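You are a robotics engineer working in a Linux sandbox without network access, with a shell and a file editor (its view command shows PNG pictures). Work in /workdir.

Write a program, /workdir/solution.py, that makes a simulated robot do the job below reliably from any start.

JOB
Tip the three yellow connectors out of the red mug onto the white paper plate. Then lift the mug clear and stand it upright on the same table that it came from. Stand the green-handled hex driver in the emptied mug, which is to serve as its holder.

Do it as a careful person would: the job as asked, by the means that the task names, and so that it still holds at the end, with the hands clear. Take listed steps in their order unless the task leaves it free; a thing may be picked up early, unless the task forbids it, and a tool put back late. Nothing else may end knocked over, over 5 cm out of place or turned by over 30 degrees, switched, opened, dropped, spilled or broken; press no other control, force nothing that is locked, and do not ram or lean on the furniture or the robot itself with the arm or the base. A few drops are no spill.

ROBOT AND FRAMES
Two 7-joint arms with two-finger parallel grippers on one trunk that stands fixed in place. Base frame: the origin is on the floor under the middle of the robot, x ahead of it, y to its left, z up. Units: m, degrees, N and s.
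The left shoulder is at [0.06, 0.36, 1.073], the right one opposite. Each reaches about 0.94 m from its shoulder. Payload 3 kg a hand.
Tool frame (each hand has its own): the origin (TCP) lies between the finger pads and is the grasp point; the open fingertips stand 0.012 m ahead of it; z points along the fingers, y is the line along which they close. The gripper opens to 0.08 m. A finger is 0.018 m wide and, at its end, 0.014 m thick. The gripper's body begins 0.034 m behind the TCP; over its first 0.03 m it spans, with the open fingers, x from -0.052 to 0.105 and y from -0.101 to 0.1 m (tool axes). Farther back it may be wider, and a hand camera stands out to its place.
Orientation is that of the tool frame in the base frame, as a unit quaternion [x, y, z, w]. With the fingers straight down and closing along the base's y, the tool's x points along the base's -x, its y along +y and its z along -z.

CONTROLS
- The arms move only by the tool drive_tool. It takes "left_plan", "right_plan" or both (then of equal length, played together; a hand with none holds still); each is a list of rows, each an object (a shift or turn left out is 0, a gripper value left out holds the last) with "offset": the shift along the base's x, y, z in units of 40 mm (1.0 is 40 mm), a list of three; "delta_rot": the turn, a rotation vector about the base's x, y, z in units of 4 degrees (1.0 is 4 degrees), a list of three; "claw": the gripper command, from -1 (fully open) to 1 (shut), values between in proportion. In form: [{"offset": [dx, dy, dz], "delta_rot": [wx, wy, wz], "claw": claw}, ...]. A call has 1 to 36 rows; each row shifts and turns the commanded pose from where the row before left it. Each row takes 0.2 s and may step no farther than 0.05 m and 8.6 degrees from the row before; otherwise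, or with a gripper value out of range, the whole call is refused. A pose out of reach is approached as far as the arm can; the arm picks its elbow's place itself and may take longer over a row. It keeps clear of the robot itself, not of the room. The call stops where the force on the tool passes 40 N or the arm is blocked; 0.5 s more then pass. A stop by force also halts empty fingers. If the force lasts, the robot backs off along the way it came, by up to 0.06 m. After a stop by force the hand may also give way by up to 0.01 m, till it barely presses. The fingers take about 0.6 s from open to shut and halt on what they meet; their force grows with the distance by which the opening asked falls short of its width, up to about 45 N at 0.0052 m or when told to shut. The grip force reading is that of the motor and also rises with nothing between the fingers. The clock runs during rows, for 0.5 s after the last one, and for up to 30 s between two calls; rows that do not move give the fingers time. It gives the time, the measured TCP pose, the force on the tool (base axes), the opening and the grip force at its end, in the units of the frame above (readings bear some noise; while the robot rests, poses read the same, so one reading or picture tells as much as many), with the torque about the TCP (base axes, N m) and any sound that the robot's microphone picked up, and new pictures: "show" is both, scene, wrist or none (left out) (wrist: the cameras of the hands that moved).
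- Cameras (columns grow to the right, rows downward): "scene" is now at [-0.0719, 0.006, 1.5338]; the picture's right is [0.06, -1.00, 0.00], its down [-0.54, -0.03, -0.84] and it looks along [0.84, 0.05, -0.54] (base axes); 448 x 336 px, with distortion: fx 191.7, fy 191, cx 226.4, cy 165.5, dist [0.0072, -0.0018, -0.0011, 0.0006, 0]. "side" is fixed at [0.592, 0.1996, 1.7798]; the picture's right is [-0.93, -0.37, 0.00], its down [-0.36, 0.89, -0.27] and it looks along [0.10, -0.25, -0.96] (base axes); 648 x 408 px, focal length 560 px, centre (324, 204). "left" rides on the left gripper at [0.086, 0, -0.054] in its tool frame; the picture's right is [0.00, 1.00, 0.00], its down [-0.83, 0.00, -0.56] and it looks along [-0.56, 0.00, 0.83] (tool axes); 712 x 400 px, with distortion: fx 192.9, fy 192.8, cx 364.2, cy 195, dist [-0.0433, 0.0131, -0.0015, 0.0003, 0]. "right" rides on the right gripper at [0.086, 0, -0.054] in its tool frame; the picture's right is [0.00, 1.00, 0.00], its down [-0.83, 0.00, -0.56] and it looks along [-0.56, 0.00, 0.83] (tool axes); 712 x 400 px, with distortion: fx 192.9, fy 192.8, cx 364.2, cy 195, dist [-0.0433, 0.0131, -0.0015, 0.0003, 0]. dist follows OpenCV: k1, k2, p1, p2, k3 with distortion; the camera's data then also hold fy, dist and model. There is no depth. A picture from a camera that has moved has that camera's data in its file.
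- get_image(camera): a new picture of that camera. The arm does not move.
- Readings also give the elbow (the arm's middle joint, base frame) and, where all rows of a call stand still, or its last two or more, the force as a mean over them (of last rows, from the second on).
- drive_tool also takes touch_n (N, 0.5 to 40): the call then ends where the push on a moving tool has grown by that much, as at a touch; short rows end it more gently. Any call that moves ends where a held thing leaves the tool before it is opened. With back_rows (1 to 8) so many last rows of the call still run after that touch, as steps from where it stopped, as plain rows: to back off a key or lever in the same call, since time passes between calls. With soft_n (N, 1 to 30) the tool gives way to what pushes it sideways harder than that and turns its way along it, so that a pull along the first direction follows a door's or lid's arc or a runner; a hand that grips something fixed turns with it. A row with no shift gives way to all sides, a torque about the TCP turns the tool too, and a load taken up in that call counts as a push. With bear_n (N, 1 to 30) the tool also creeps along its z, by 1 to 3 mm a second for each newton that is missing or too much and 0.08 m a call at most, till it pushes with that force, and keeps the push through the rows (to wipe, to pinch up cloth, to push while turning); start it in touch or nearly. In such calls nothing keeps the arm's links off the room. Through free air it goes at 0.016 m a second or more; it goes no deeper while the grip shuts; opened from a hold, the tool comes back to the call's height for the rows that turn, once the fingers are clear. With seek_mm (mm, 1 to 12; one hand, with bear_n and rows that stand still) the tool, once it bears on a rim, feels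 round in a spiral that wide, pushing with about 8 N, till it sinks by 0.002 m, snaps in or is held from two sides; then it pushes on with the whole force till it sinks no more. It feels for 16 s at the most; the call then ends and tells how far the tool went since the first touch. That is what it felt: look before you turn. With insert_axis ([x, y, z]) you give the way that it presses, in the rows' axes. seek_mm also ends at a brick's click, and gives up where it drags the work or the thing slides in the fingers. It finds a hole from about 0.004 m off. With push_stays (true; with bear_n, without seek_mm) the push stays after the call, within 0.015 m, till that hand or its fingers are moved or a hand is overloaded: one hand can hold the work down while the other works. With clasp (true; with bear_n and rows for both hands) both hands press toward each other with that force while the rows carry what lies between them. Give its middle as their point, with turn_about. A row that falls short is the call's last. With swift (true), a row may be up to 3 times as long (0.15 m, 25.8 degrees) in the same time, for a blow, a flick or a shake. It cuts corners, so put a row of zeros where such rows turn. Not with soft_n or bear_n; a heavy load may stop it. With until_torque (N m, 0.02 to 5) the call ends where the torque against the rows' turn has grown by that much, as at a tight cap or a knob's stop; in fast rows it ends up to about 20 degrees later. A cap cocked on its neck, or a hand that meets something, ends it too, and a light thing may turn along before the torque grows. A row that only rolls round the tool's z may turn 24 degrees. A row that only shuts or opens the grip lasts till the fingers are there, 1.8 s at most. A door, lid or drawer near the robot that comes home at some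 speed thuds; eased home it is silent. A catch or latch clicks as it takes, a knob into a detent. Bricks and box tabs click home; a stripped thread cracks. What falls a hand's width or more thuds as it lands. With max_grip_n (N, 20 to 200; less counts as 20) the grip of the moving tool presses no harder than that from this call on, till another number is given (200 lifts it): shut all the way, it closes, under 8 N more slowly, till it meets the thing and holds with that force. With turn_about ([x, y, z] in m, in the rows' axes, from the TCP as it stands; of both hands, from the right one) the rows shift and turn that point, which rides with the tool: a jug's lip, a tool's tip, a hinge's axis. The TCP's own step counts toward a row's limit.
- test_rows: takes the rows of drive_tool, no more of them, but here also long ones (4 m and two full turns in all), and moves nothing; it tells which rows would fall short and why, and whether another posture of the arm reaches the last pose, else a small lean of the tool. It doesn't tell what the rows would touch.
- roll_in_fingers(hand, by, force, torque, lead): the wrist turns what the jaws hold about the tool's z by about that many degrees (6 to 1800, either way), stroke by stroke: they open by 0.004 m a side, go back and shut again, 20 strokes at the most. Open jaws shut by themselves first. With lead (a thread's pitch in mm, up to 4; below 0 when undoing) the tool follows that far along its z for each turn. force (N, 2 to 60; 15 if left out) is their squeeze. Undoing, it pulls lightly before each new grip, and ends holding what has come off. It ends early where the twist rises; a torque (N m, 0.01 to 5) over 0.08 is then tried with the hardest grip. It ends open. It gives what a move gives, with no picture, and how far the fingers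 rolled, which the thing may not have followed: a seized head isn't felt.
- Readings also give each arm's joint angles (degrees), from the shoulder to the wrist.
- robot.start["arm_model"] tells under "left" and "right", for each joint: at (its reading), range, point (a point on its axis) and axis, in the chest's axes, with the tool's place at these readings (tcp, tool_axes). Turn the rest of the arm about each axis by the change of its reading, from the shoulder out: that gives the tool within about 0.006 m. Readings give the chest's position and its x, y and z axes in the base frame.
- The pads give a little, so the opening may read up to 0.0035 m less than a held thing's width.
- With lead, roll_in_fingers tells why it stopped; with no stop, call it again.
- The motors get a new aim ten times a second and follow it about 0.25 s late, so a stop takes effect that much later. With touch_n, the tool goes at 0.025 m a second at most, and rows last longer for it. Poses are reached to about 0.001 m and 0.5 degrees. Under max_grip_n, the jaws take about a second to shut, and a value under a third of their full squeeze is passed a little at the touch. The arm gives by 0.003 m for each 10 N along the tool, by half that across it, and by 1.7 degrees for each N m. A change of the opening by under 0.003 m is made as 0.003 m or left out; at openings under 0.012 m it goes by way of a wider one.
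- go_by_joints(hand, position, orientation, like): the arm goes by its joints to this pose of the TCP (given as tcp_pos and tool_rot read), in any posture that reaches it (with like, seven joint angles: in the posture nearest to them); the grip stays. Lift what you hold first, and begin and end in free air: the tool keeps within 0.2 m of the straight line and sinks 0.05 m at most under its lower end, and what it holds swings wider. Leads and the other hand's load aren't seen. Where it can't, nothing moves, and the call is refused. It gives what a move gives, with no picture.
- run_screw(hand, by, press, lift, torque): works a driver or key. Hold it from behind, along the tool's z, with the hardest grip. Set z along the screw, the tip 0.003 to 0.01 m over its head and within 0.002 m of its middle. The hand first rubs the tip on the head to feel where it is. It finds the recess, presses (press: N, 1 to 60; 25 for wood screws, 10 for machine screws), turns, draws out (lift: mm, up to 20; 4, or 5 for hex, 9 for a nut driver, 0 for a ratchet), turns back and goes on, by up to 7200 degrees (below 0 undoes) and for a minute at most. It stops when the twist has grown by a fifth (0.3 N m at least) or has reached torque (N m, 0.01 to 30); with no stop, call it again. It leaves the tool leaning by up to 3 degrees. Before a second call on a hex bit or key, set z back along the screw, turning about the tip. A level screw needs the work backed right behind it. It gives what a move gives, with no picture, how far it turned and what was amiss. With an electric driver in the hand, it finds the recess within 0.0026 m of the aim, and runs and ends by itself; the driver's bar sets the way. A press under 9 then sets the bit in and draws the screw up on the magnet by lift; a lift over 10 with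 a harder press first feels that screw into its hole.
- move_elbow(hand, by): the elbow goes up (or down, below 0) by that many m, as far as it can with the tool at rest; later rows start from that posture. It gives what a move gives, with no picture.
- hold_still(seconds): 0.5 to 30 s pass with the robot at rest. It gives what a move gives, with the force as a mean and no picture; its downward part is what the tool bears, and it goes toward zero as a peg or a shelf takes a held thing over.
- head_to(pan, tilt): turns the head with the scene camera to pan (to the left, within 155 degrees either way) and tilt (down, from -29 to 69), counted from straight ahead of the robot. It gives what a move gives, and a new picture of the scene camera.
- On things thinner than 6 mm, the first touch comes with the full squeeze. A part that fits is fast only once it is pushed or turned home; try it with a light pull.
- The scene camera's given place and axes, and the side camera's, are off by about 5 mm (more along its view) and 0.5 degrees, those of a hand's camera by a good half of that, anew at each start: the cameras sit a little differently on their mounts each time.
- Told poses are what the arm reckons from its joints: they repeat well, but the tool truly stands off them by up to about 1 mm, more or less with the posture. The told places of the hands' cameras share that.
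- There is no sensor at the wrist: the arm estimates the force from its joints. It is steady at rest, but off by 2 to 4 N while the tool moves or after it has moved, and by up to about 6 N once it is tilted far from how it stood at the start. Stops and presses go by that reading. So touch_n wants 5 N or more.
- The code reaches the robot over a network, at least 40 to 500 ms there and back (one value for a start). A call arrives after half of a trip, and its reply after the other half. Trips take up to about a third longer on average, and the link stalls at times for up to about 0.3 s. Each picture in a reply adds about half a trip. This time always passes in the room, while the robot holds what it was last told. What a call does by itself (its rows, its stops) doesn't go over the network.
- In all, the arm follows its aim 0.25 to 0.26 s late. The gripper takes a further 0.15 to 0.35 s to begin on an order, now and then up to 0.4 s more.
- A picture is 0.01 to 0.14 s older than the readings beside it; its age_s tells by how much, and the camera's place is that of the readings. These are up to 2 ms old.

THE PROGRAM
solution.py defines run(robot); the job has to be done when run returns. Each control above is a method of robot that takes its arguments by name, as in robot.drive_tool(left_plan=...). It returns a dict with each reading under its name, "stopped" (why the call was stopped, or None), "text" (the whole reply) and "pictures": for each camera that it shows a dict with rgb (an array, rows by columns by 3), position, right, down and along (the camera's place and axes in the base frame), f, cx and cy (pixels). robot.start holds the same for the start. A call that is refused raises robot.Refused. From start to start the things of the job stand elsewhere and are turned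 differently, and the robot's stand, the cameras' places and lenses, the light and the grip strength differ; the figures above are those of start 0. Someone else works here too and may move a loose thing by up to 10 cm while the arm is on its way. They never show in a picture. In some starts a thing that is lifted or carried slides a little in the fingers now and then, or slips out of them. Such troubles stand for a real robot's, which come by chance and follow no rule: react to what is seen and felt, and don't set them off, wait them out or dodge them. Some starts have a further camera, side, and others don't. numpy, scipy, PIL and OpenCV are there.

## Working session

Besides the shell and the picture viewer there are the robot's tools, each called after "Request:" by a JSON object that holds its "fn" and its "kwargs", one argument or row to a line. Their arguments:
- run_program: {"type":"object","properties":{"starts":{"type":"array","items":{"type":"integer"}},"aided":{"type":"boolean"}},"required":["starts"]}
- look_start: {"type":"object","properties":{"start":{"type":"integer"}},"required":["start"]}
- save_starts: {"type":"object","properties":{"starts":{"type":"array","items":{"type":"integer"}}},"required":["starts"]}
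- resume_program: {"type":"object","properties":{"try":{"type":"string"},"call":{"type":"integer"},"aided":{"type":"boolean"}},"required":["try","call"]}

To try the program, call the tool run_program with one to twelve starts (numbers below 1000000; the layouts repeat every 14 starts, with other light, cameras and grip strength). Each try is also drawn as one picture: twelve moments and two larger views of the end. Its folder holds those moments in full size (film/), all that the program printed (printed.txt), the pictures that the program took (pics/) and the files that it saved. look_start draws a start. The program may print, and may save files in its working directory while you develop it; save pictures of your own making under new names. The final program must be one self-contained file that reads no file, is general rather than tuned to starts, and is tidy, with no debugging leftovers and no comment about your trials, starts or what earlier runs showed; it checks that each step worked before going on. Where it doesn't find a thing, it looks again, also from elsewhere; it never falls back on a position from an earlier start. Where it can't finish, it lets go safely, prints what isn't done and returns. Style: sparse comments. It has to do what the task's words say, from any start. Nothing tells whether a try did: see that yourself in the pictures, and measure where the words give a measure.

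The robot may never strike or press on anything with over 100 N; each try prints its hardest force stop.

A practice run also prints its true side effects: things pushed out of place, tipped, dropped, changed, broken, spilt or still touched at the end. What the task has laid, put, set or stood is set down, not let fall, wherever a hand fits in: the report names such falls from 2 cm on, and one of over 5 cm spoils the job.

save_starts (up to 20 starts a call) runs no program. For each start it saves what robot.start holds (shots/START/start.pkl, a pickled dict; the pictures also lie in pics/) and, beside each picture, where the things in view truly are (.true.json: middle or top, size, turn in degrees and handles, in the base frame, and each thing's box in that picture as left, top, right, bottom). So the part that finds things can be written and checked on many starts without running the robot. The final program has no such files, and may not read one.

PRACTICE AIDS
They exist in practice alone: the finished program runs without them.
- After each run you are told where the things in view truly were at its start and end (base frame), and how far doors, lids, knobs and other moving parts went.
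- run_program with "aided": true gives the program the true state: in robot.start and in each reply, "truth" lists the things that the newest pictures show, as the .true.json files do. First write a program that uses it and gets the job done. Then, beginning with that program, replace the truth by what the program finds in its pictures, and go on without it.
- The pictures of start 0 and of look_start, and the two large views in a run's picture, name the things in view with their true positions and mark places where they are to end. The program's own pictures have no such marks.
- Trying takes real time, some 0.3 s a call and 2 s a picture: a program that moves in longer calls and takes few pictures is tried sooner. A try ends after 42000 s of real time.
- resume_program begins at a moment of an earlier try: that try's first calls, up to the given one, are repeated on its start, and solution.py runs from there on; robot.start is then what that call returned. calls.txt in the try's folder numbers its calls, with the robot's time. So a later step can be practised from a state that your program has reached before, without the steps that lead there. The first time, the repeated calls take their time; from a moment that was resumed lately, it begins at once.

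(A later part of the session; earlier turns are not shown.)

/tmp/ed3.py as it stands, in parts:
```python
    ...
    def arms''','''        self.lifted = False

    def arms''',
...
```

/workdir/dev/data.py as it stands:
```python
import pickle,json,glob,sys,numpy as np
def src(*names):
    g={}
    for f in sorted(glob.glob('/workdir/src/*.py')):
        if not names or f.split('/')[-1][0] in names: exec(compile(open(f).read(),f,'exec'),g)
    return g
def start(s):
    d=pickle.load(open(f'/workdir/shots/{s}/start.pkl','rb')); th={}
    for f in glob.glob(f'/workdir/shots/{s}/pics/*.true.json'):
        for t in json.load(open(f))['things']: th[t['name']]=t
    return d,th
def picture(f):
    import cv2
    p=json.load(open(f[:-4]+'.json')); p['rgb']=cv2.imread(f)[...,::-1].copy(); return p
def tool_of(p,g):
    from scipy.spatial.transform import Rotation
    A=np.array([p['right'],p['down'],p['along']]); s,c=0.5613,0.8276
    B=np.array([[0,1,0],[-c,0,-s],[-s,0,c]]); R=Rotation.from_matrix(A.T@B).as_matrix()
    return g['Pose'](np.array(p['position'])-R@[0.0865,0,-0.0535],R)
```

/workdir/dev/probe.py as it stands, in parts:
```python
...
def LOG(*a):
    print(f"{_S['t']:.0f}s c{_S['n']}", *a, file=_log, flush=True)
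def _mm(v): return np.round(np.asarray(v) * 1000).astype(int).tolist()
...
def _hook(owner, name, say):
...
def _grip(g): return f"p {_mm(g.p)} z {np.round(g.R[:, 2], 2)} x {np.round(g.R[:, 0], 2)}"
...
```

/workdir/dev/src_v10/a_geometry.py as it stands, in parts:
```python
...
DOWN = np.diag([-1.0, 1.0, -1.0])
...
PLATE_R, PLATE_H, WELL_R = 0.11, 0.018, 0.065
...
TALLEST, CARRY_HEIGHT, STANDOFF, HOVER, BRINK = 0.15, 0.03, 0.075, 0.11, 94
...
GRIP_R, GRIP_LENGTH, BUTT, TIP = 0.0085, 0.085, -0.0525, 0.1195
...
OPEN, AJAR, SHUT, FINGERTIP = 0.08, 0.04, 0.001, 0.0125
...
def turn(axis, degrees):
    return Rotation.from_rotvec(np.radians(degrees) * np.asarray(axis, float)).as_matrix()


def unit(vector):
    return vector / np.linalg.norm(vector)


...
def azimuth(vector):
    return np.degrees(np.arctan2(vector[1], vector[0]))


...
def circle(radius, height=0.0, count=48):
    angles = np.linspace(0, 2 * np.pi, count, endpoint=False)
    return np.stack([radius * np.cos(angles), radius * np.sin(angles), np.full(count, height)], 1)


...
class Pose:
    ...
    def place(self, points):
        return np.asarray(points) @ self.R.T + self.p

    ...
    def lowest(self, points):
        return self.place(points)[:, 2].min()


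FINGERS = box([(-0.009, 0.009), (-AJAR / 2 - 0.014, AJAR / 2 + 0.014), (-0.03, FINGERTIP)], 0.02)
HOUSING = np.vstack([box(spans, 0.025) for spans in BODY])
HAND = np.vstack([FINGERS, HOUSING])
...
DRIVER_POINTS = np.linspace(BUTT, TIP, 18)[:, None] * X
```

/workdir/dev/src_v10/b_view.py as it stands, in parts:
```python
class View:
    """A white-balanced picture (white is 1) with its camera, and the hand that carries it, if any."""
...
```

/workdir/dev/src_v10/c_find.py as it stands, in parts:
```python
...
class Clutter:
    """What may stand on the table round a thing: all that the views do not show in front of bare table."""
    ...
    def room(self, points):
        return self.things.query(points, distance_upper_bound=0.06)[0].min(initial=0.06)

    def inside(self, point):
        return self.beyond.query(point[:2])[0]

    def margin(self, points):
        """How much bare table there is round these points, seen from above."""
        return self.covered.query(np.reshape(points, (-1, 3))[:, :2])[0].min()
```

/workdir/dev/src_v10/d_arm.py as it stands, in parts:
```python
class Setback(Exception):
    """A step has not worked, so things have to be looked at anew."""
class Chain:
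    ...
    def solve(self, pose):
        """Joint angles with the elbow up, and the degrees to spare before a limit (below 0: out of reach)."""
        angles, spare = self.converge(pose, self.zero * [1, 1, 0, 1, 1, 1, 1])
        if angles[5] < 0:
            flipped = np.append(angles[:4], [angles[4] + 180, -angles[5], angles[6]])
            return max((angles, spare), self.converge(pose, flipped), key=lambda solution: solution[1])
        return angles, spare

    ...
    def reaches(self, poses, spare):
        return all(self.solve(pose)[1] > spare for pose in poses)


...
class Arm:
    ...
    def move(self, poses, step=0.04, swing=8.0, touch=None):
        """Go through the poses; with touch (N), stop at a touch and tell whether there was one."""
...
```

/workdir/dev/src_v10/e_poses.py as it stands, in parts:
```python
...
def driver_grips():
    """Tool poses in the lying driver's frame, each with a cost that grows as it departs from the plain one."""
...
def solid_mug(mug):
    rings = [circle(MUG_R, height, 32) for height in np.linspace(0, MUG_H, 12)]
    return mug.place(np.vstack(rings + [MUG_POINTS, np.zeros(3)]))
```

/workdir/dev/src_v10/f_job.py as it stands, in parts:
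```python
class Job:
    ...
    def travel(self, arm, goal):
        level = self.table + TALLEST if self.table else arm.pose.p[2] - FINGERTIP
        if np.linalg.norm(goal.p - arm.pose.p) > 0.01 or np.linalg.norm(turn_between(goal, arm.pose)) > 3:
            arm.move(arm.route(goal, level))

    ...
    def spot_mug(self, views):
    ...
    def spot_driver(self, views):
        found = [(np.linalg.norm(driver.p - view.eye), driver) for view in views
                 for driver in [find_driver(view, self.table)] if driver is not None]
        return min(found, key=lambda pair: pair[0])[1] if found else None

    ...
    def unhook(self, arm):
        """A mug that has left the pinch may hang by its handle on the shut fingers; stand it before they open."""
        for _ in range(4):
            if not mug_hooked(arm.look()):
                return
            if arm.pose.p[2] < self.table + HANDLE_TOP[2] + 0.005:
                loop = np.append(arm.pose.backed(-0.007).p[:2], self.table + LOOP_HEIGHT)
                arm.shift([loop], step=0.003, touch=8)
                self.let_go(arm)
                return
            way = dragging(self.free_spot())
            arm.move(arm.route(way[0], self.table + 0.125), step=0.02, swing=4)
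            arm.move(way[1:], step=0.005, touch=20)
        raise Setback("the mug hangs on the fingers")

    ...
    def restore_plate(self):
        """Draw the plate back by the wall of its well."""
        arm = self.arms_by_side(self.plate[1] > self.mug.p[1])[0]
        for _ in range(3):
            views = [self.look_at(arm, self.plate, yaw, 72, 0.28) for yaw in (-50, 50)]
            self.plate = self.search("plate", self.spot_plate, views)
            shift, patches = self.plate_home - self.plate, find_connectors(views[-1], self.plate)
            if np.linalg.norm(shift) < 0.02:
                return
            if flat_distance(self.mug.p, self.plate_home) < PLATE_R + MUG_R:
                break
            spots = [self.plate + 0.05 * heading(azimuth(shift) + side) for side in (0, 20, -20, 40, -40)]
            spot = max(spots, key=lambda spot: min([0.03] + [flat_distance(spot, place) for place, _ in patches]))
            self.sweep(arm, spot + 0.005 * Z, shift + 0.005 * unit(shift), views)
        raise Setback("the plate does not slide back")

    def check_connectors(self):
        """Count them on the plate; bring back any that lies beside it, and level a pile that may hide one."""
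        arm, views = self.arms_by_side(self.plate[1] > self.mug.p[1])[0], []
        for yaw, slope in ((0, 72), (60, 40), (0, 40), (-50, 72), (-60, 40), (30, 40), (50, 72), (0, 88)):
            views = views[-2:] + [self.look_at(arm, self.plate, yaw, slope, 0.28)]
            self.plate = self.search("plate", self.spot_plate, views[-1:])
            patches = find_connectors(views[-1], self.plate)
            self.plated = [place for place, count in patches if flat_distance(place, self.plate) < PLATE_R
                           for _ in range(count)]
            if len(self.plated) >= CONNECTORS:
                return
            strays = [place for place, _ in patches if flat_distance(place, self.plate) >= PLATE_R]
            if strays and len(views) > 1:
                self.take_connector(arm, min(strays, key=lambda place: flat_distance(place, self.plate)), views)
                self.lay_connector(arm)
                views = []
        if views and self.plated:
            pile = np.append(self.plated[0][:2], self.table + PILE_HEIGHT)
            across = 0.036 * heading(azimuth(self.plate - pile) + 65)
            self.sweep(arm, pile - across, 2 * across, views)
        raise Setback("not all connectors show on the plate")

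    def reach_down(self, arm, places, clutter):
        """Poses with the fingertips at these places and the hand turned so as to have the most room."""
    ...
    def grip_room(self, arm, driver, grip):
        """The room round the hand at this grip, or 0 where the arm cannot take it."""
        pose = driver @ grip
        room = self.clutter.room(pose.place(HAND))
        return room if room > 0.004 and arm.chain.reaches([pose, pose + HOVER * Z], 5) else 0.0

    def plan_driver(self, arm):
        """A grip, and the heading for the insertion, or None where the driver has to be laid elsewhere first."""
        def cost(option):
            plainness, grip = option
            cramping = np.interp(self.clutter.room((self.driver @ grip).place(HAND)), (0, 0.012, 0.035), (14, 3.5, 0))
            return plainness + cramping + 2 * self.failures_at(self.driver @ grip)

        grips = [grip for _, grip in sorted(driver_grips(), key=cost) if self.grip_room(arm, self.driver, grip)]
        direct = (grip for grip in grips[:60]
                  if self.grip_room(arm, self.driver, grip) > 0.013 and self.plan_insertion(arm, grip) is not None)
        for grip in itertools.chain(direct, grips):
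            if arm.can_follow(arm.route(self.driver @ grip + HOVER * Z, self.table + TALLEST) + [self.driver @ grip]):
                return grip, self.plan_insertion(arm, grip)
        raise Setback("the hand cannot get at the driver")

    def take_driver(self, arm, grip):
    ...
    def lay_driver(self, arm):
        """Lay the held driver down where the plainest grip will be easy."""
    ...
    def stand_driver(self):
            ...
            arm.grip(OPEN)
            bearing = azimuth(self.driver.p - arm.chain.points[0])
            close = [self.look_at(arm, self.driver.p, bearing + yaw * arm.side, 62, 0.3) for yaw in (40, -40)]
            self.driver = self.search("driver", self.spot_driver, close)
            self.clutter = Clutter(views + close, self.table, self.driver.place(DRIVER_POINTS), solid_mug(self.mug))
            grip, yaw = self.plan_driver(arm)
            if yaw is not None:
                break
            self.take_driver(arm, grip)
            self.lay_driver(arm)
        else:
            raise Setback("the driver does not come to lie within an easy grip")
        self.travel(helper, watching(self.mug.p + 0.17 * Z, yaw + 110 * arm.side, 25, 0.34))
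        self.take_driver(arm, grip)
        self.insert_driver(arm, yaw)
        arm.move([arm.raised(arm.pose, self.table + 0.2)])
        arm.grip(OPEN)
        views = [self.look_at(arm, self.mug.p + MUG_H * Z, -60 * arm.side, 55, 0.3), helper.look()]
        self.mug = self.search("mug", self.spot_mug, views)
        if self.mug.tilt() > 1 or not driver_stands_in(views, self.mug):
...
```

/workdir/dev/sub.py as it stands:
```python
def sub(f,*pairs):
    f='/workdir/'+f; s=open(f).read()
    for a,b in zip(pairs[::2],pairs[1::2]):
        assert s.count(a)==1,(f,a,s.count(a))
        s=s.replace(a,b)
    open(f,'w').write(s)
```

View /workdir/view/s250.png

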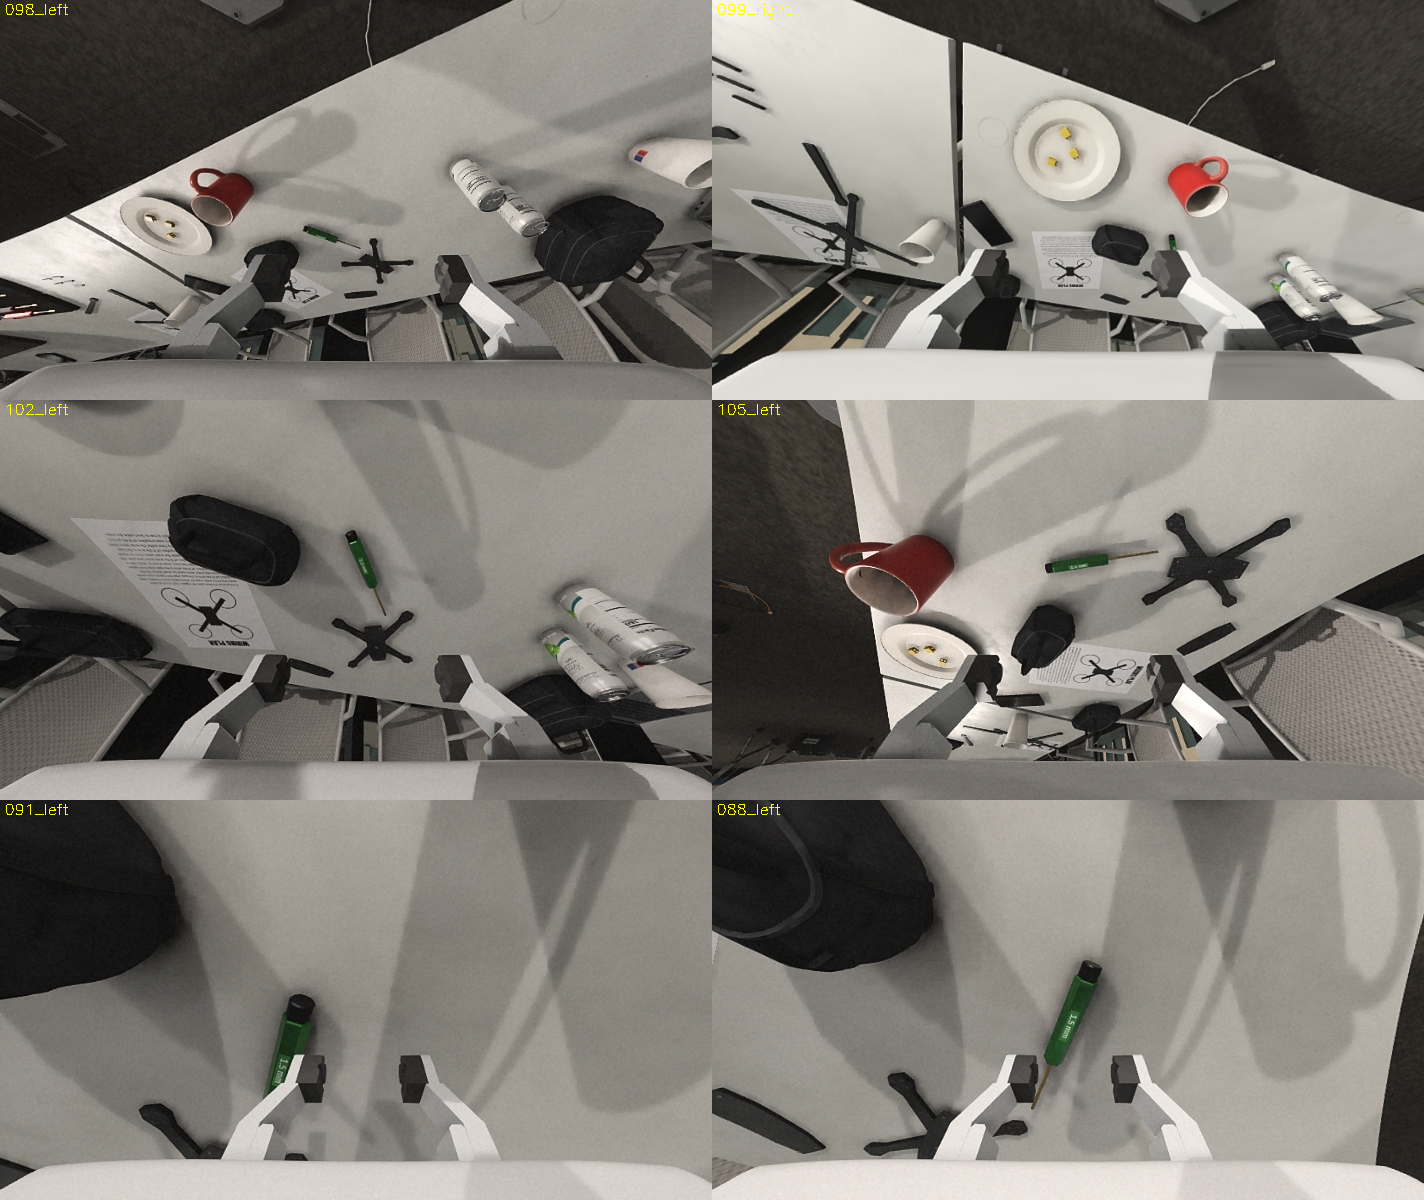

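```bash
cd /workdir && cat dev/t_186.py | head -50; ls shots | tr '\n' ' '; cat dev/t_reach2.py | head -40
```

```text
import sys; sys.path.insert(0,'dev')
from data import *
import cv2
g=src(); globals().update(g)
d,th=start(186)
class R:
    start=d; Refused=Exception
    def get_image(s,camera):
        import glob
        f=[p for p in sorted(glob.glob('runs/041_start186/pics/00[12]_*.png')) if camera in p][0]
        return {'pictures':{camera:picture(f)}}
job=Job(R()); views=job.survey()
print(job.mug.p, job.plate, d['left_tcp_pos'], d['right_tcp_pos'])
arm=job.arms[1]
for slope in (33,42,25):
    grip=handle_grip(slope); reach=[(job.mug@grip).backed(STANDOFF), job.mug@grip]
    way=carrying(job.mug,job.plate,-90,0.5)+[pouring(job.plate,-90,130)]
    print(slope,[round(arm.chain.solve(p)[1]) for p in reach+[m@grip for m in way]], job.clear_round_mug(reach))
    pts=np.vstack([p.place(HAND) for p in reach]); pts=pts[flat_distance(pts,(job.mug@MUG_MIDDLE).p)>0.14]
    dd,i=job.clutter.things.query(pts); k=dd.argmin(); print(dd[k],pts[k],job.clutter.things.data[i[k]])
cv2.imwrite('view/b186.png',np.vstack([np.hstack([(v.rgb.clip(0,1)*255)[...,::-1],np.dstack([v.bare()*255]*3)]) for v in views]).astype(np.uint8))
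0 1 10 11 12 13 14 15 16 17 18 183 186 19 2 20 21 22 23 24 25 26 27 28 29 3 30 31 32 33 4 5 6 7 8 9 import sys; sys.path.insert(0,'dev')
from data import *
g=src(); globals().update(g)
rng=np.random.default_rng(0)
for s in (1,5,9):
  d,th=start(s)
  for hand,side in (('right',-1),('left',1)):
    ch=Chain(d,hand); n=0; old=new=best=0; miss=[]
    for _ in range(400):
        mug=Pose((rng.uniform(0.57,0.78),rng.uniform(-0.13,0.17),0.74),turn(Z,rng.uniform(-30,30)))
        p=(mug@handle_grip(rng.choice([25,33,42]))).backed(rng.choice([0,0.075]))
        a=ch.converge(p,ch.zero*[1,1,0,1,1,1,1])[1]; b=ch.solve(p)
        c=max(ch.converge(p,np.array([-side*20,30,0,115,j5,j6,0.]))[1] for j5 in (-130,-60,0,60,130) for j6 in (30,90))
        old+=a>8; new+=b[1]>8; best+=c>8
        if c>8>=b[1]: miss.append((np.round(b[0]).tolist(),round(c)))
    print(s,hand,old,new,best,miss[:2])
```

```bash
cd /workdir && cat > dev/t_250.py <<'E'
import sys; sys.path.insert(0,'dev')
from data import *
import cv2
g=src(); globals().update(g)
d,th=start(12)
class R:
    start=d; Refused=Exception
job=Job(R()); job.table=0.74
def V(n):
    p=picture(f'runs/058_start250/pics/{n}.png'); return View(p,tool_of(p,g))
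views=[V('098_left'),V('099_right')]; close=[V('102_left'),V('105_left')]
job.mug=job.spot_mug(views); job.driver=job.spot_driver(close)
print(job.mug.p,job.driver.p,azimuth(job.driver.R[:,0]))
job.clutter=Clutter(views+close,job.table,job.driver.place(DRIVER_POINTS),solid_mug(job.mug))
if __name__=='__main__':
  for arm in job.arms:
    print(arm.hand, arm.chain.points[0], np.linalg.norm(job.driver.p-arm.chain.points[0]))
    rows=[]
    for c,grip in driver_grips():
        pose=job.driver@grip
        rows.append((job.clutter.room(pose.place(HAND)),arm.chain.solve(pose)[1],arm.chain.solve(pose+HOVER*Z)[1],c,*np.round(grip.p,3),*np.round(pose.R[:,2],2)))
    rows=np.array(rows); np.set_printoptions(suppress=True,precision=3,linewidth=200)
    print(len(rows),'roomy',(rows[:,0]>0.004).sum(),'reach',(rows[:,1:3].min(1)>5).sum(),'reach low',(rows[:,1]>5).sum(),'reach>0',(rows[:,1:3].min(1)>0).sum())
    ok=rows[rows[:,1:3].min(1)>5]; print(ok[np.argsort(-ok[:,0])][:6])
    ok=rows[rows[:,0]>0.004]; print(ok[np.argsort(-ok[:,1:3].min(1))][:6])
  P=job.clutter.things.data
  im=np.full((700,700,3),255,np.uint8)
  for p in P[np.argsort(P[:,2])]:
    cv2.circle(im,(int(350-(p[1]-job.driver.p[1])*1000),int(350-(p[0]-job.driver.p[0])*1000)),4,tuple(int(x) for x in cv2.applyColorMap(np.uint8([[min(255,(p[2]-0.74)/0.15*255)]]),cv2.COLORMAP_JET)[0,0]),-1)
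  for p in job.driver.place(DRIVER_POINTS): cv2.circle(im,(int(350-(p[1]-job.driver.p[1])*1000),int(350-(p[0]-job.driver.p[0])*1000)),5,(0,0,0),-1)
  cv2.imwrite('view/c250.png',im)
E
python dev/t_250.py
```

```text
[ 0.65408986 -0.03078203  0.74      ] [0.85886675 0.08751678 0.7485    ] 41.63354110717772
left [0.0599 0.3599 1.0731] 0.904381359568669
720 roomy 179 reach 55 reach low 55 reach>0 59
[[ 0.003 10.706 23.278  5.217  0.006  0.002  0.01   0.35   0.08  -0.93 ]
 [ 0.003 10.706 23.278  7.217  0.006  0.002  0.01   0.35   0.08  -0.93 ]
 [ 0.003 29.164 41.034  7.35  -0.018  0.004  0.011  0.53   0.1   -0.84 ]
 [ 0.003 15.909 26.963  8.217  0.007  0.002  0.01   0.36   0.02  -0.93 ]
 [ 0.003 15.909 26.963  6.217  0.007  0.002  0.01   0.36   0.02  -0.93 ]
 [ 0.002 24.039 32.561  4.683 -0.03   0.002  0.01   0.35   0.08  -0.93 ]]
[[ 0.014 -1.    -1.     2.    -0.012 -0.     0.004  0.     0.    -1.   ]
 [ 0.011 -1.    -1.     3.75  -0.012  0.001  0.008  0.11  -0.06  -0.99 ]
 [ 0.005 -1.    -1.     3.75  -0.012 -0.001  0.008 -0.11   0.06  -0.99 ]
 [ 0.014 -1.    -1.     2.467  0.01   0.     0.004  0.     0.    -1.   ]
 [ 0.007 -1.    -1.     3.467  0.01   0.     0.004  0.     0.    -1.   ]
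 [ 0.006 -1.    -1.     3.217  0.01   0.001  0.008  0.08  -0.09  -0.99 ]]
right [ 0.06  -0.36   1.073] 0.9716346090795791
720 roomy 179 reach 0 reach low 0 reach>0 0
[]
[[ 0.014 -1.    -1.     2.    -0.012 -0.     0.004  0.     0.    -1.   ]
 [ 0.011 -1.    -1.     3.75  -0.012  0.001  0.008  0.11  -0.06  -0.99 ]
 [ 0.005 -1.    -1.     3.75  -0.012 -0.001  0.008 -0.11   0.06  -0.99 ]
 [ 0.014 -1.    -1.     2.467  0.01   0.     0.004  0.     0.    -1.   ]
 [ 0.007 -1.    -1.     3.467  0.01   0.     0.004  0.     0.    -1.   ]
 [ 0.006 -1.    -1.     3.217  0.01   0.001  0.008  0.08  -0.09  -0.99 ]]
```

View /workdir/view/c250.png

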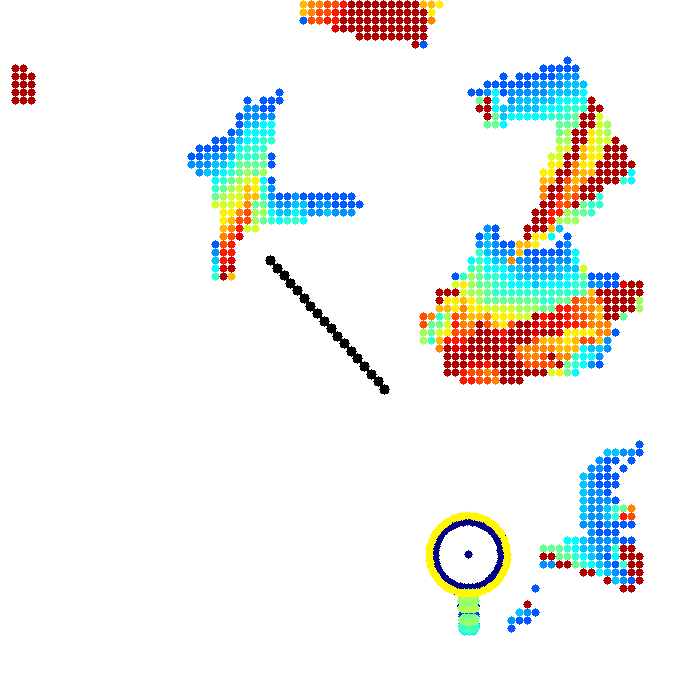

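```bash
cd /workdir && ls runs/058_start253 runs/058_start253/film | tr '\n' ' '; head -5 runs/058_start253/calls.txt; cat dev/sub.py; cat build.sh; sed -n 1,60p dev/odd.py; sed -n 1,40p dev/probe.py
```

```text
runs/058_start253: calls.txt film film.png pics printed.txt solution.py  runs/058_start253/film: 00_0s.png 01_18s.png 02_41s.png 03_60s.png 04_79s.png 05_100s.png 06_128s.png 07_154s.png 08_183s.png 09_223s.png 10_265s.png 11_296s.png 1 0.3 s get_image
2 0.4 s get_image
3 5.1 s drive_tool
4 5.2 s test_rows
5 6.3 s drive_tool
def sub(f,*pairs):
    f='/workdir/'+f; s=open(f).read()
    for a,b in zip(pairs[::2],pairs[1::2]):
        assert s.count(a)==1,(f,a,s.count(a))
        s=s.replace(a,b)
    open(f,'w').write(s)
#!/bin/bash
cd /workdir; cat src/*.py > solution.py; for x in "$@"; do cat dev/$x.py >> solution.py; done; python3 -m py_compile solution.py && wc -l solution.py; rm -rf __pycache__

# ---- dev: emulate strays ----
_pouring = pouring
def pouring(plate, yaw, tilt):
    return _pouring(plate - 0.12 * heading(yaw) * 0 + SHIFT(yaw), yaw, tilt)
SHIFT = lambda yaw: 0.135 * X + 0.03 * heading(yaw)
Job.stand_driver = lambda self: None


# ---- dev probe ----
import time as _time, traceback as _tb
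_run, _T, _S = run, {}, {'t': 0, 'n': 0}
_log = open('log.txt', 'w')
def LOG(*a):
    print(f"{_S['t']:.0f}s c{_S['n']}", *a, file=_log, flush=True)
def _mm(v): return np.round(np.asarray(v) * 1000).astype(int).tolist()
class _Proxy:
    def __init__(s, r): s.__dict__['r'] = r
    def __getattr__(s, n):
        f = getattr(s.r, n)
        if n in ('start', 'Refused'): return f
        def g(**k):
            o = f(**k); _S['n'] += 1; _note(o)
            if o.get('stopped'): LOG('  STOP', o['stopped'][:100])
            if o.get('sound'): LOG('  SOUND', o['sound'])
            if n == 'test_rows' and 'would fall short' in o['text']: LOG('  test_rows', o['text'][:200].replace('\n', ' '))
            return o
        return g
def _note(o):
    _S['t'] = o.get('time', _S['t'])
    for h in ('left', 'right'): _S[h] = o.get(h + '_grip_force', _S.get(h))
    for t in o.get('truth') or []: _T[t['name']] = t
    if o.get('truth'): _T['conn'] = [t['centre'] for t in o['truth'] if t['name'] == 'power connector']
def _vs(kind, P):
    if P is None: return 'None'
    if kind == 'plate':
        return f"{_mm(P)}" + (f" err {_mm((P - _T['paper plate']['centre'])[:2])}" if 'paper plate' in _T else '')
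    name, c = ('mug', [-0.019, 0, 0.0475]) if kind == 'mug' else ('hex driver', [0.0335, 0, 0])
    tilt = P.tilt() if kind == 'mug' else np.degrees(np.arcsin(-P.R[2, 0]))
    s = f"{_mm(P.p)} yaw {azimuth(P.R[:, 0]):.0f} tilt {tilt:.0f}"
    if name in _T: s += f" | err {_mm(P.place(c) - _T[name]['centre'])} true yaw {_T[name]['yaw']} tilt {_T[name]['tilt']}"
    return s
def _hook(owner, name, say):
    f = getattr(owner, name) if owner else globals()[name]
    def g(*a, **k):
        t0 = _time.process_time()
        try: r = f(*a, **k)
```

View /workdir/runs/058_start253/film.png

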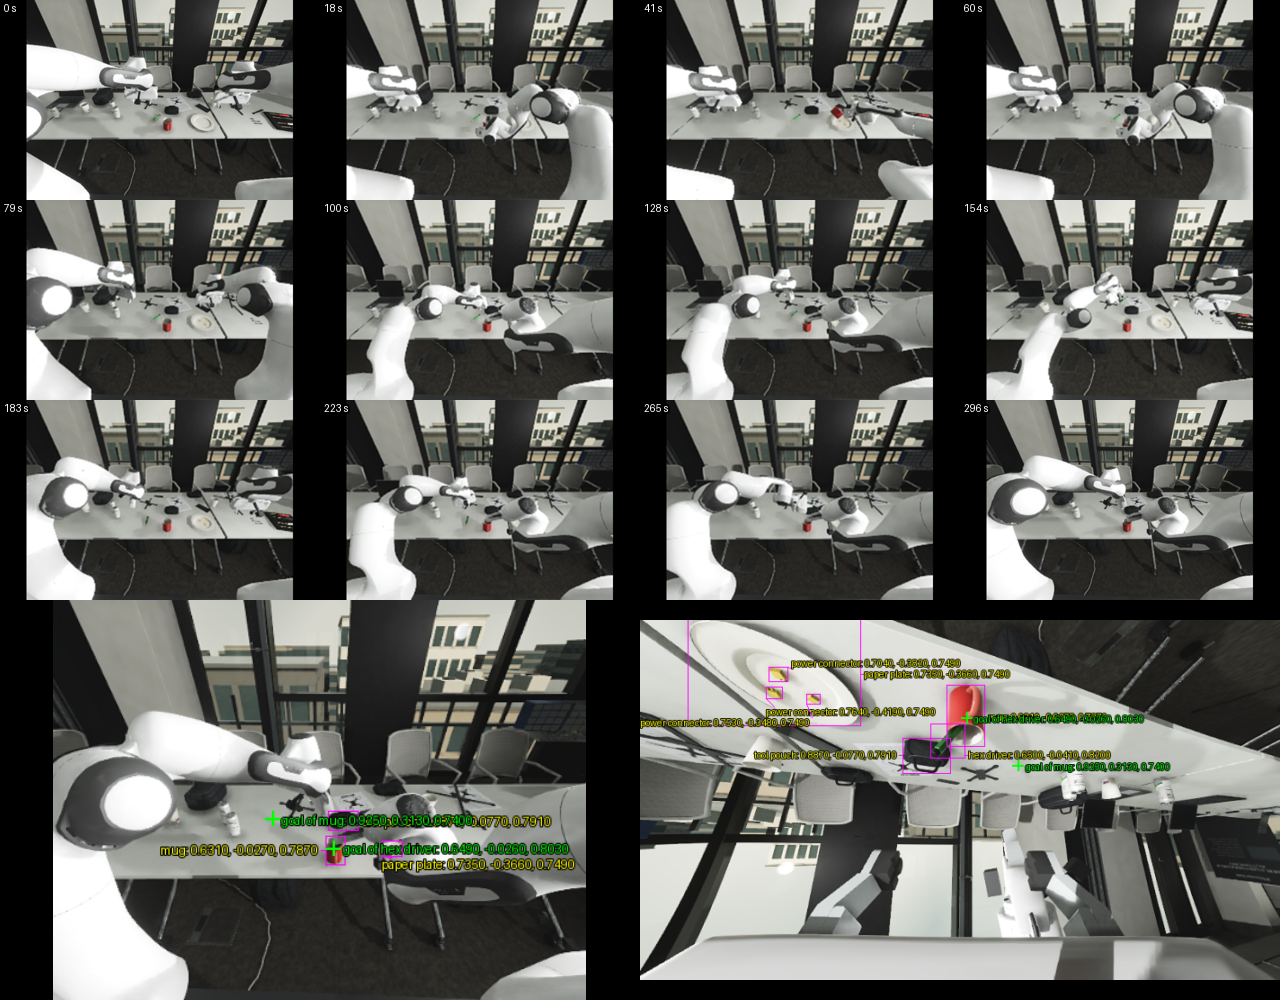

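```bash
cd /workdir && sed -n 40,120p dev/probe.py; grep -n "def sweep\|def reach_down\|def plan_driver\|def stand_driver" src/*.py
```

```text
        try: r = f(*a, **k)
        except Setback as e:
            LOG(name, 'SETBACK', e); raise
        LOG(name, say(a, r), f'({_time.process_time() - t0:.1f})' if _time.process_time() - t0 > 1 else ''); return r
    if owner: setattr(owner, name, g)
    else: globals()[name] = g
def _grip(g): return f"p {_mm(g.p)} z {np.round(g.R[:, 2], 2)} x {np.round(g.R[:, 0], 2)}"
_hook(Job, 'spot_mug', lambda a, r: _vs('mug', r))
_hook(None, 'find_plate', lambda a, r: _vs('plate', r[0]) + f' score {r[1]:.2f}')
_hook(Job, 'spot_driver', lambda a, r: _vs('driver', r))
_hook(None, 'fit_held_mug', lambda a, r: f"ov {r[1]:.2f} tcp in mug {_mm(r[0].inverse().p)} " + _vs('mug', a[0].tool @ r[0]))
_hook(None, 'measure_held_driver', lambda a, r: 'None' if r is None else f"tip in tool {_mm(r.place(TIP * X))} " + _vs('driver', a[1] @ r))
_hook(None, 'yellow_in_mug', lambda a, r: r)
_hook(None, 'mug_hooked', lambda a, r: f'{r} tcp {_mm(a[0].tool.p)} ' + str([(_T[n]['centre'], _T[n]['tilt']) for n in ('mug',) if n in _T]))
_hook(None, 'driver_stands_in', lambda a, r: r)
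_hook(None, 'driver_lies_at', lambda a, r: r)
_hook(None, 'find_connectors', lambda a, r: f"{[(_mm((p - a[1])[:2]), n) for p, n in r]} true {[_mm((c - a[1])) for c in _T.get('conn', [])]}")
_hook(Job, 'plan_pour', lambda a, r: r and (r[0].hand, _grip(r[1]), r[2:]))
_hook(Job, 'plan_driver', lambda a, r: f"{_grip(r[0])} yaw {r[1]} room {a[0].clutter.room((a[0].driver @ r[0]).place(HAND)):.3f} spare {a[1].chain.solve(a[0].driver @ r[0])[1]:.0f}")
_hook(Job, 'off_the_edge', lambda a, r: _mm(r))
for _n in ('refit_mug', 'search_mug', 'search_fallen_mug'): _hook(None, _n, lambda a, r: f'ov {r[1]:.2f} ' + _vs('mug', r[0]))
_hook(Job, 'plan_move', lambda a, r: (r[0].hand, _grip(r[1]), azimuth(r[2][-1].R[:, 0])))
_hook(Job, 'take_connector', lambda a, r: a[1].opening)
_hook(Job, 'free_spot', lambda a, r: _mm(r - a[0].home))
_hook(Job, 'take_mug', lambda a, r: f"table {a[0].table:.4f} w {a[1].opening} force {_S.get(a[1].hand)}")
_hook(Job, 'take_driver', lambda a, r: f"w {a[1].opening} " + _vs('driver', a[1].pose @ a[1].held))
_hook(Job, 'let_go', lambda a, r: f"z {a[1].pose.backed(-0.075).p[2]:.4f} " + str([(n, _T[n]['centre'], _T[n]['tilt']) for n in ('mug', 'hex driver') if n in _T]))
for _n in ('empty_mug', 'pour', 'put_mug', 'check_connectors', 'lay_driver', 'insert_driver', 'stand_driver', 'clear_hands', 'lower_loads', 'unhook', 'set_mug_down'): _hook(Job, _n, lambda a, r: 'done')
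_ci = Clutter.__init__
def _cinit(s, views, table, thing, *k):
    _ci(s, views, table, thing, *k); c = thing.mean(0)
    def ij(P): return np.clip(np.round((P[:, :2] - c[:2]) / 0.008 + 40).astype(int), 0, 80)
    H = np.zeros((81, 81)); k = ij(s.covered.data); H[80 - k[:, 0], 80 - k[:, 1]] = 0.025
    k = ij(s.things.data); np.maximum.at(H, (80 - k[:, 0], 80 - k[:, 1]), s.things.data[:, 2] - table)
    im = cv2.applyColorMap((np.clip(H / 0.15, 0, 1) * 255).astype(np.uint8), cv2.COLORMAP_JET); k = ij(thing); im[80 - k[:, 0], 80 - k[:, 1]] = 255
    k = ij(s.beyond.data); im[80 - k[:, 0], 80 - k[:, 1]] = 60
    cv2.imwrite(f"clutter{_S['n']:03d}.png", cv2.resize(im, (400, 400), interpolation=0))
Clutter.__init__ = _cinit
def run(robot):
    _note(robot.start)
    try: _run(_Proxy(robot))
    except Exception: LOG(_tb.format_exc()); raise
    LOG('END')
src/f_job.py:365:    def reach_down(self, arm, places, clutter):
src/f_job.py:378:    def sweep(self, arm, place, shift, views):
src/f_job.py:439:    def plan_driver(self, arm):
src/f_job.py:538:    def stand_driver(self):
```

```bash
cd /workdir && cat > /tmp/ed.py <<'E'
import sys; sys.path.insert(0,'dev')
from sub import sub
sub('src/f_job.py',
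'''            self.sweep(arm, spot + 0.005 * Z, shift + 0.005 * unit(shift), views)
''','''            self.sweep_plate(arm, spot + 0.005 * Z, shift + 0.005 * unit(shift), views)
''',
'''            self.sweep(arm, pile - across, 2 * across, views)
''','''            self.sweep_plate(arm, pile - across, 2 * across, views)
''',
'''    def reach_down(self, arm, places, clutter):
        """Poses with the fingertips at these places and the hand turned so as to have the most room."""
        def room(poses):
            return min(clutter.room(pose.place(HAND)) for pose in poses)

        options = [[Pose(place + FINGERTIP * Z, turn(Z, yaw) @ turn(Y, lean) @ DOWN) for place in places]
                   for lean in (0, 20, -20) for yaw in range(-180, 180, 15)]
        best = max((poses for poses in options if arm.chain.reaches(poses + [poses[0] + 0.15 * Z], 10)),
                   key=lambda poses: min(room(poses), 0.025) - poses[0].R[2, 2] / 20, default=None)
        if best is None or room(best) < 0.004:
            raise Setback("the hand has no room to reach down")
        return best

    def sweep(self, arm, place, shift, views):
        """Draw the shut fingertips along from a place over the plate."""
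        disc = self.plate + np.vstack([circle(radius) for radius in (0.03, WELL_R, PLATE_R)])
        clutter = Clutter(views, self.table, disc, solid_mug(self.mug))
        start, end = self.reach_down(arm, [place, place + shift], clutter)
        arm.grip(0)
        self.travel(arm, start + 0.04 * Z)
        arm.move([start, end], step=0.005, touch=8)
        arm.move([arm.pose + 0.04 * Z], step=0.02)
        arm.grip(AJAR)

    def take_connector(self, arm, place, views):
        known = np.vstack([solid_mug(self.mug), self.plate + circle(PLATE_R, PLATE_H, 120)])
        goal, = self.reach_down(arm, [np.append(place[:2], self.table)], Clutter(views, self.table, place[None], known))
''','''    def reach_down(self, arm, ways, clutter):
        """Poses with the fingertips on the first way that is free, and the hand turned so as to have the most room."""
        def room(poses):
            return min(clutter.room(pose.place(HAND)) for pose in poses)

        for places in ways:
            options = [[Pose(place + FINGERTIP * Z, turn(Z, yaw) @ turn(Y, lean) @ DOWN) for place in places]
                       for lean in (0, 20, -20, 35) for yaw in range(-180, 180, 15)]
            options.sort(key=lambda poses: poses[0].R[2, 2] / 20 - min(room(poses), 0.025))
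            for poses in options:
                if room(poses) > 0.004 and arm.chain.reaches(poses + [poses[0] + 0.15 * Z], 10):
                    return poses
        raise Setback("the hand has no room to reach down")

    def sweep(self, arm, ways, clutter):
        """Draw the shut fingertips along one of these ways."""
        way = self.reach_down(arm, ways, clutter)
        arm.grip(0)
        self.travel(arm, way[0] + 0.04 * Z)
        arm.move(way, step=0.005, touch=8)
        arm.move([arm.pose + 0.04 * Z], step=0.02)
        arm.grip(AJAR)

    def sweep_plate(self, arm, place, shift, views):
        disc = self.plate + np.vstack([circle(radius) for radius in (0.03, WELL_R, PLATE_R)])
        self.sweep(arm, [[place, place + shift]], Clutter(views, self.table, disc, solid_mug(self.mug)))

    def take_connector(self, arm, place, views):
        known = np.vstack([solid_mug(self.mug), self.plate + circle(PLATE_R, PLATE_H, 120)])
        clutter = Clutter(views, self.table, place[None], known)
        goal, = self.reach_down(arm, [[np.append(place[:2], self.table)]], clutter)
''',
'''        """A grip, and the heading for the insertion, or None where the driver has to be laid elsewhere first."""
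''','''        """A grip and the heading for the insertion, each None where the driver's place allows none."""
''',
'''        raise Setback("the hand cannot get at the driver")
''','''        return None, None

    def push_driver(self, arm):
        """Push the driver sideways over the table, to where a grip has the most room."""
        grips = [grip for cost, grip in driver_grips() if cost < 3.7]

        def promise(shift):
            place = self.driver + shift
            if self.clutter.inside(place.p) < 0.06 or self.clutter.margin(place.p) < 0.015:
                return 0.0
            return max(self.grip_room(arm, place, grip) for grip in grips)

        shifts = [distance * self.driver.R[:, 1] for distance in (0.04, -0.04, 0.07, -0.07)]
        spots = [self.driver.place((along, 0, 0.006 - GRIP_R)) for along in (0.005, 0.03, -0.03)]
        self.sweep(arm, [[spot - 0.035 * unit(shift), spot + shift - 0.018 * unit(shift)]
                         for shift in sorted(filter(promise, shifts), key=promise, reverse=True) for spot in spots],
                   self.clutter)
''',
'''        for _ in range(3):
            arm.grip(OPEN)
            bearing''','''        for _ in range(4):
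            arm.grip(OPEN)
            bearing''',
'''                break
            self.take_driver(arm, grip)
            self.lay_driver(arm)
        else:''','''                break
            if grip is None:
                self.push_driver(arm)
            else:
                self.take_driver(arm, grip)
                self.lay_driver(arm)
        else:''')
sub('dev/probe.py','''lambda a, r: f"{_grip(r[0])} yaw {r[1]} room''','''lambda a, r: 'None' if r[0] is None else f"{_grip(r[0])} yaw {r[1]} room''',
'''_hook(Job, 'off_the_edge',''','''_hook(Job, 'reach_down', lambda a, r: ' -> '.join(_grip(p) for p in r) + f" room {min(a[3].room(p.place(HAND)) for p in r):.3f}")
_hook(Job, 'push_driver', lambda a, r: 'done')
_rt = Arm.route
def _route(s, goal, level):
    r = _rt(s, goal, level); sp = [round(s.chain.solve(p)[1]) for p in r]
    if min(sp) < 5: LOG('  route', s.hand, sp, [_mm(p.p) for p in r], s.angles.tolist())
    return r
Arm.route = _route
_hook(Job, 'off_the_edge',''')
E
python /tmp/ed.py && cat > dev/t_push.py <<'E'
import sys,time; sys.path.insert(0,'dev')
from t_250 import *
arm=job.arms[0]; arm.can_follow=lambda poses: True
def fake(arm,ways,clutter):
    way=job.reach_down(arm,ways,clutter); job.last=(len(ways),way)
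job.sweep=fake
print(job.plan_driver(arm)); t=time.time(); job.push_driver(arm); print(time.time()-t, job.last[0], [(p.p.round(3),p.R[:,2].round(2),p.R[:,0].round(2),round(job.clutter.room(p.place(HAND)),3),round(p.lowest(HOUSING)-0.74,3)) for p in job.last[1]])
print(sum(c<3.7 for c,_ in driver_grips()))
E
python dev/t_push.py
```

```text
[ 0.65408986 -0.03078203  0.74      ] [0.85886675 0.08751678 0.7485    ] 41.63354110717772
(None, None)Traceback (most recent call last):
  File "/workdir/dev/t_push.py", line 7, in <module>
    print(job.plan_driver(arm)); t=time.time(); job.push_driver(arm); print(time.time()-t, job.last[0], [(p.p.round(3),p.R[:,2].round(2),p.R[:,0].round(2),round(job.clutter.room(p.place(HAND)),3),round(p.lowest(HOUSING)-0.74,3)) for p in job.last[1]])
                                                ~~~~~~~~~~~~~~~^^^^^
  File "/workdir/src/f_job.py", line 470, in push_driver
    self.sweep(arm, [[spot - 0.035 * unit(shift), spot + shift - 0.018 * unit(shift)]
    ~~~~~~~~~~^^^^^^^^^^^^^^^^^^^^^^^^^^^^^^^^^^^^^^^^^^^^^^^^^^^^^^^^^^^^^^^^^^^^^^^
                     for shift in sorted(filter(promise, shifts), key=promise, reverse=True) for spot in spots],
                     ^^^^^^^^^^^^^^^^^^^^^^^^^^^^^^^^^^^^^^^^^^^^^^^^^^^^^^^^^^^^^^^^^^^^^^^^^^^^^^^^^^^^^^^^^^^
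               self.clutter)
               ^^^^^^^^^^^^^
  File "/workdir/dev/t_push.py", line 5, in fake
    way=job.reach_down(arm,ways,clutter); job.last=(len(ways),way)
  File "/workdir/src/f_job.py", line 377, in reach_down
    raise Setback("the hand has no room to reach down")
Setback: the hand has no room to reach down
```

```bash
cd /workdir && cat > /tmp/t.py <<'E'
import sys,time; sys.path.insert(0,'dev')
from t_250 import *
np.set_printoptions(suppress=True,precision=3,linewidth=200)
arm=job.arms[0]
for dist in (0.04,-0.04,0.07,-0.07):
    place=job.driver+dist*job.driver.R[:,1]
    print(dist,place.p,job.clutter.inside(place.p),job.clutter.margin(place.p),[ (lim,round(max(job.grip_room(arm,place,g_) for c,g_ in driver_grips() if c<lim),3)) for lim in (2,3.7,5,99)])
u=job.driver.R[:,1]
for off in (0.035,0.028):
  for along in (0.005,0.03,-0.03):
    spot=job.driver.place((along,0,0.006-GRIP_R)); places=[spot-off*u,spot+0.022*u]
    for lean in (0,20,-20,28,35,45):
        rows=[]
        for yaw in range(-180,180,15):
            poses=[Pose(p+FINGERTIP*Z,turn(Z,yaw)@turn(Y,lean)@DOWN) for p in places]
            sp=min(arm.chain.solve(p)[1] for p in poses+[poses[0]+0.15*Z])
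            if sp>0: rows.append((round(min(job.clutter.room(p.place(HAND)) for p in poses),3),yaw,round(sp)))
        print(off,along,lean,[tuple(map(float,r)) for r in sorted(rows)[::-1][:4]])
E
python /tmp/t.py
```

```text
[ 0.65408986 -0.03078203  0.74      ] [0.85886675 0.08751678 0.7485    ] 41.63354110717772
0.04 [0.832 0.117 0.748] 0.31238070944657176 0.08497155467917504 [(2, np.float64(0.004)), (3.7, np.float64(0.02)), (5, np.float64(0.041)), (99, np.float64(0.045))]
-0.04 [0.885 0.058 0.748] 0.2678518448089735 0.015047961306728976 [(2, 0.0), (3.7, 0.0), (5, 0.0), (99, 0.0)]
0.07 [0.812 0.14  0.748] 0.289937897591801 0.07494771543665564 [(2, np.float64(0.038)), (3.7, np.float64(0.06)), (5, np.float64(0.06)), (99, np.float64(0.06))]
-0.07 [0.905 0.035 0.748] 0.2454382281112505 0.022142167029421896 [(2, 0.0), (3.7, 0.0), (5, 0.0), (99, 0.0)]
0.035 0.005 0 []
0.035 0.005 20 []
0.035 0.005 -20 []
0.035 0.005 28 []
0.035 0.005 35 [(0.003, 165.0, 11.0), (0.002, -180.0, 5.0)]
0.035 0.005 45 [(0.013, 135.0, 3.0), (0.002, 165.0, 16.0), (0.002, -165.0, 1.0), (0.001, -180.0, 12.0)]
0.035 0.03 0 []
0.035 0.03 20 []
0.035 0.03 -20 []
0.035 0.03 28 []
0.035 0.03 35 []
0.035 0.03 45 []
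0.035 -0.03 0 []
0.035 -0.03 20 []
0.035 -0.03 -20 []
0.035 -0.03 28 [(0.004, 150.0, 4.0), (0.003, -180.0, 13.0), (0.002, 165.0, 17.0)]
0.035 -0.03 35 [(0.003, 165.0, 23.0), (0.003, -180.0, 20.0), (0.002, 120.0, 3.0), (0.001, -165.0, 12.0)]
0.035 -0.03 45 [(0.004, 135.0, 6.0), (0.004, 120.0, 16.0), (0.002, 165.0, 21.0), (0.002, -165.0, 17.0)]
0.028 0.005 0 []
0.028 0.005 20 []
0.028 0.005 -20 []
0.028 0.005 28 [(0.003, 150.0, 2.0), (0.001, 165.0, 6.0)]
0.028 0.005 35 [(0.002, 165.0, 18.0), (0.001, -180.0, 13.0)]
0.028 0.005 45 [(0.017, 135.0, 5.0), (0.009, 120.0, 3.0), (0.002, 165.0, 18.0), (0.002, -165.0, 10.0)]
0.028 0.03 0 []
0.028 0.03 20 []
0.028 0.03 -20 []
0.028 0.03 28 []
0.028 0.03 35 [(0.003, 165.0, 0.0)]
0.028 0.03 45 [(0.004, 135.0, 0.0), (0.001, -180.0, 6.0)]
0.028 -0.03 0 []
0.028 -0.03 20 [(0.003, 150.0, 5.0), (0.002, 165.0, 7.0)]
0.028 -0.03 -20 [(0.004, -30.0, 5.0), (0.002, -15.0, 7.0)]
0.028 -0.03 28 [(0.003, 165.0, 22.0), (0.001, 150.0, 4.0), (0.001, -165.0, 10.0), (0.001, -180.0, 18.0)]
0.028 -0.03 35 [(0.003, 165.0, 25.0), (0.002, 120.0, 4.0), (0.001, -165.0, 17.0), (0.001, -180.0, 24.0)]
0.028 -0.03 45 [(0.009, 135.0, 8.0), (0.006, 120.0, 20.0), (0.005, 105.0, 1.0), (0.003, 165.0, 23.0)]
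```

```bash
cd /workdir && cat > /tmp/t.py <<'E'
import sys,time; sys.path.insert(0,'dev')
from t_250 import *
np.set_printoptions(suppress=True,precision=3,linewidth=200)
for s in (0,1,2,3,4,5,6,7,11,12):
    _,t=start(s)
    if 'tool pouch' in t: print(t['tool pouch']); break
print(th['hex driver'])
arm=job.arms[0]
def fam(leans,alongs,rolls,skews):
    for flip,lean,along,roll,skew in itertools.product((0,180),leans,alongs,rolls,skews):
        rotation = turn(Z, skew) @ turn(X, roll) @ turn(Y, -lean) @ turn(Z, flip) @ DOWN
        lift = -GRIP_R - (FINGERS @ rotation[2]).min()
        grip = Pose(along * X + lift * rotation[:, 2] / rotation[2, 2], rotation)
        if grip.lowest(HOUSING) > 0.004: yield (flip,lean,along,roll,skew),grip
rows=[]
for k,grip in fam((0,10,-10,-18,-26,20,32,42,52),(-0.012,-0.026,-0.038,0.01,0.03),(0,-7,7,-12,12),(0,-10,10,-20,20,-32,32,-45,45)):
    pose=job.driver@grip; room=job.clutter.room(pose.place(HAND))
    if room>0.004:
        sp=min(arm.chain.solve(p)[1] for p in (pose,pose+HOVER*Z))
        if sp>0: rows.append((room,sp,*k))
rows=np.array(rows); print(len(rows)); print(rows[np.argsort(-rows[:,0])][:25])
E
python /tmp/t.py
```

```text
[ 0.65408986 -0.03078203  0.74      ] [0.85886675 0.08751678 0.7485    ] 41.63354110717772
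{'name': 'tool pouch', 'centre': [0.887, -0.077, 0.791], 'size': [0.151, 0.098, 0.102], 'yaw': 90.0, 'tilt': 0, 'foot_top_z': [0.74, 0.842], 'box': [248, 193, 315, 231]}
{'name': 'hex driver', 'centre': [0.837, 0.125, 0.748], 'size': [0.172, 0.017, 0.017], 'yaw': 43.0, 'tilt': 0, 'foot_top_z': [0.74, 0.757], 'box': [337, 165, 389, 212]}
71
[[  0.046  16.43  180.    -18.     -0.012 -12.     45.   ]
 [  0.045  13.166 180.    -10.     -0.012 -12.     45.   ]
 [  0.043  22.043 180.    -18.     -0.026 -12.     45.   ]
 [  0.042   8.197 180.    -18.     -0.026  -7.     45.   ]
 [  0.035  19.408 180.    -10.     -0.026 -12.     45.   ]
 [  0.035   5.654 180.    -10.     -0.012 -12.     32.   ]
 [  0.034  26.441 180.    -18.     -0.038 -12.     45.   ]
 [  0.034  14.976 180.    -18.     -0.038  -7.     45.   ]
 [  0.029  12.152 180.    -18.     -0.026 -12.     32.   ]
 [  0.027  24.168 180.    -10.     -0.038 -12.     45.   ]
 [  0.027  11.407 180.      0.     -0.026 -12.     45.   ]
 [  0.027  10.004 180.    -10.     -0.038  -7.     45.   ]
 [  0.026  14.247   0.    -26.     -0.038 -12.     32.   ]
 [  0.025   3.088 180.      0.     -0.012 -12.     32.   ]
 [  0.022   7.028   0.    -26.     -0.026 -12.     32.   ]
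 [  0.021  14.24  180.    -10.     -0.026 -12.     32.   ]
 [  0.02    1.532   0.    -26.      0.01  -12.     45.   ]
 [  0.019  17.921   0.    -18.     -0.038 -12.     32.   ]
 [  0.019  17.921 180.    -18.     -0.038 -12.     32.   ]
 [  0.018  16.818 180.      0.     -0.038 -12.     45.   ]
 [  0.016  12.152   0.    -18.     -0.026 -12.     32.   ]
 [  0.016  31.261 180.     42.     -0.038  -7.    -45.   ]
 [  0.015  30.533 180.     52.     -0.038   0.    -45.   ]
 [  0.015  14.24    0.    -10.     -0.026 -12.     32.   ]
 [  0.013  17.058   0.    -26.     -0.012 -12.     45.   ]]
```

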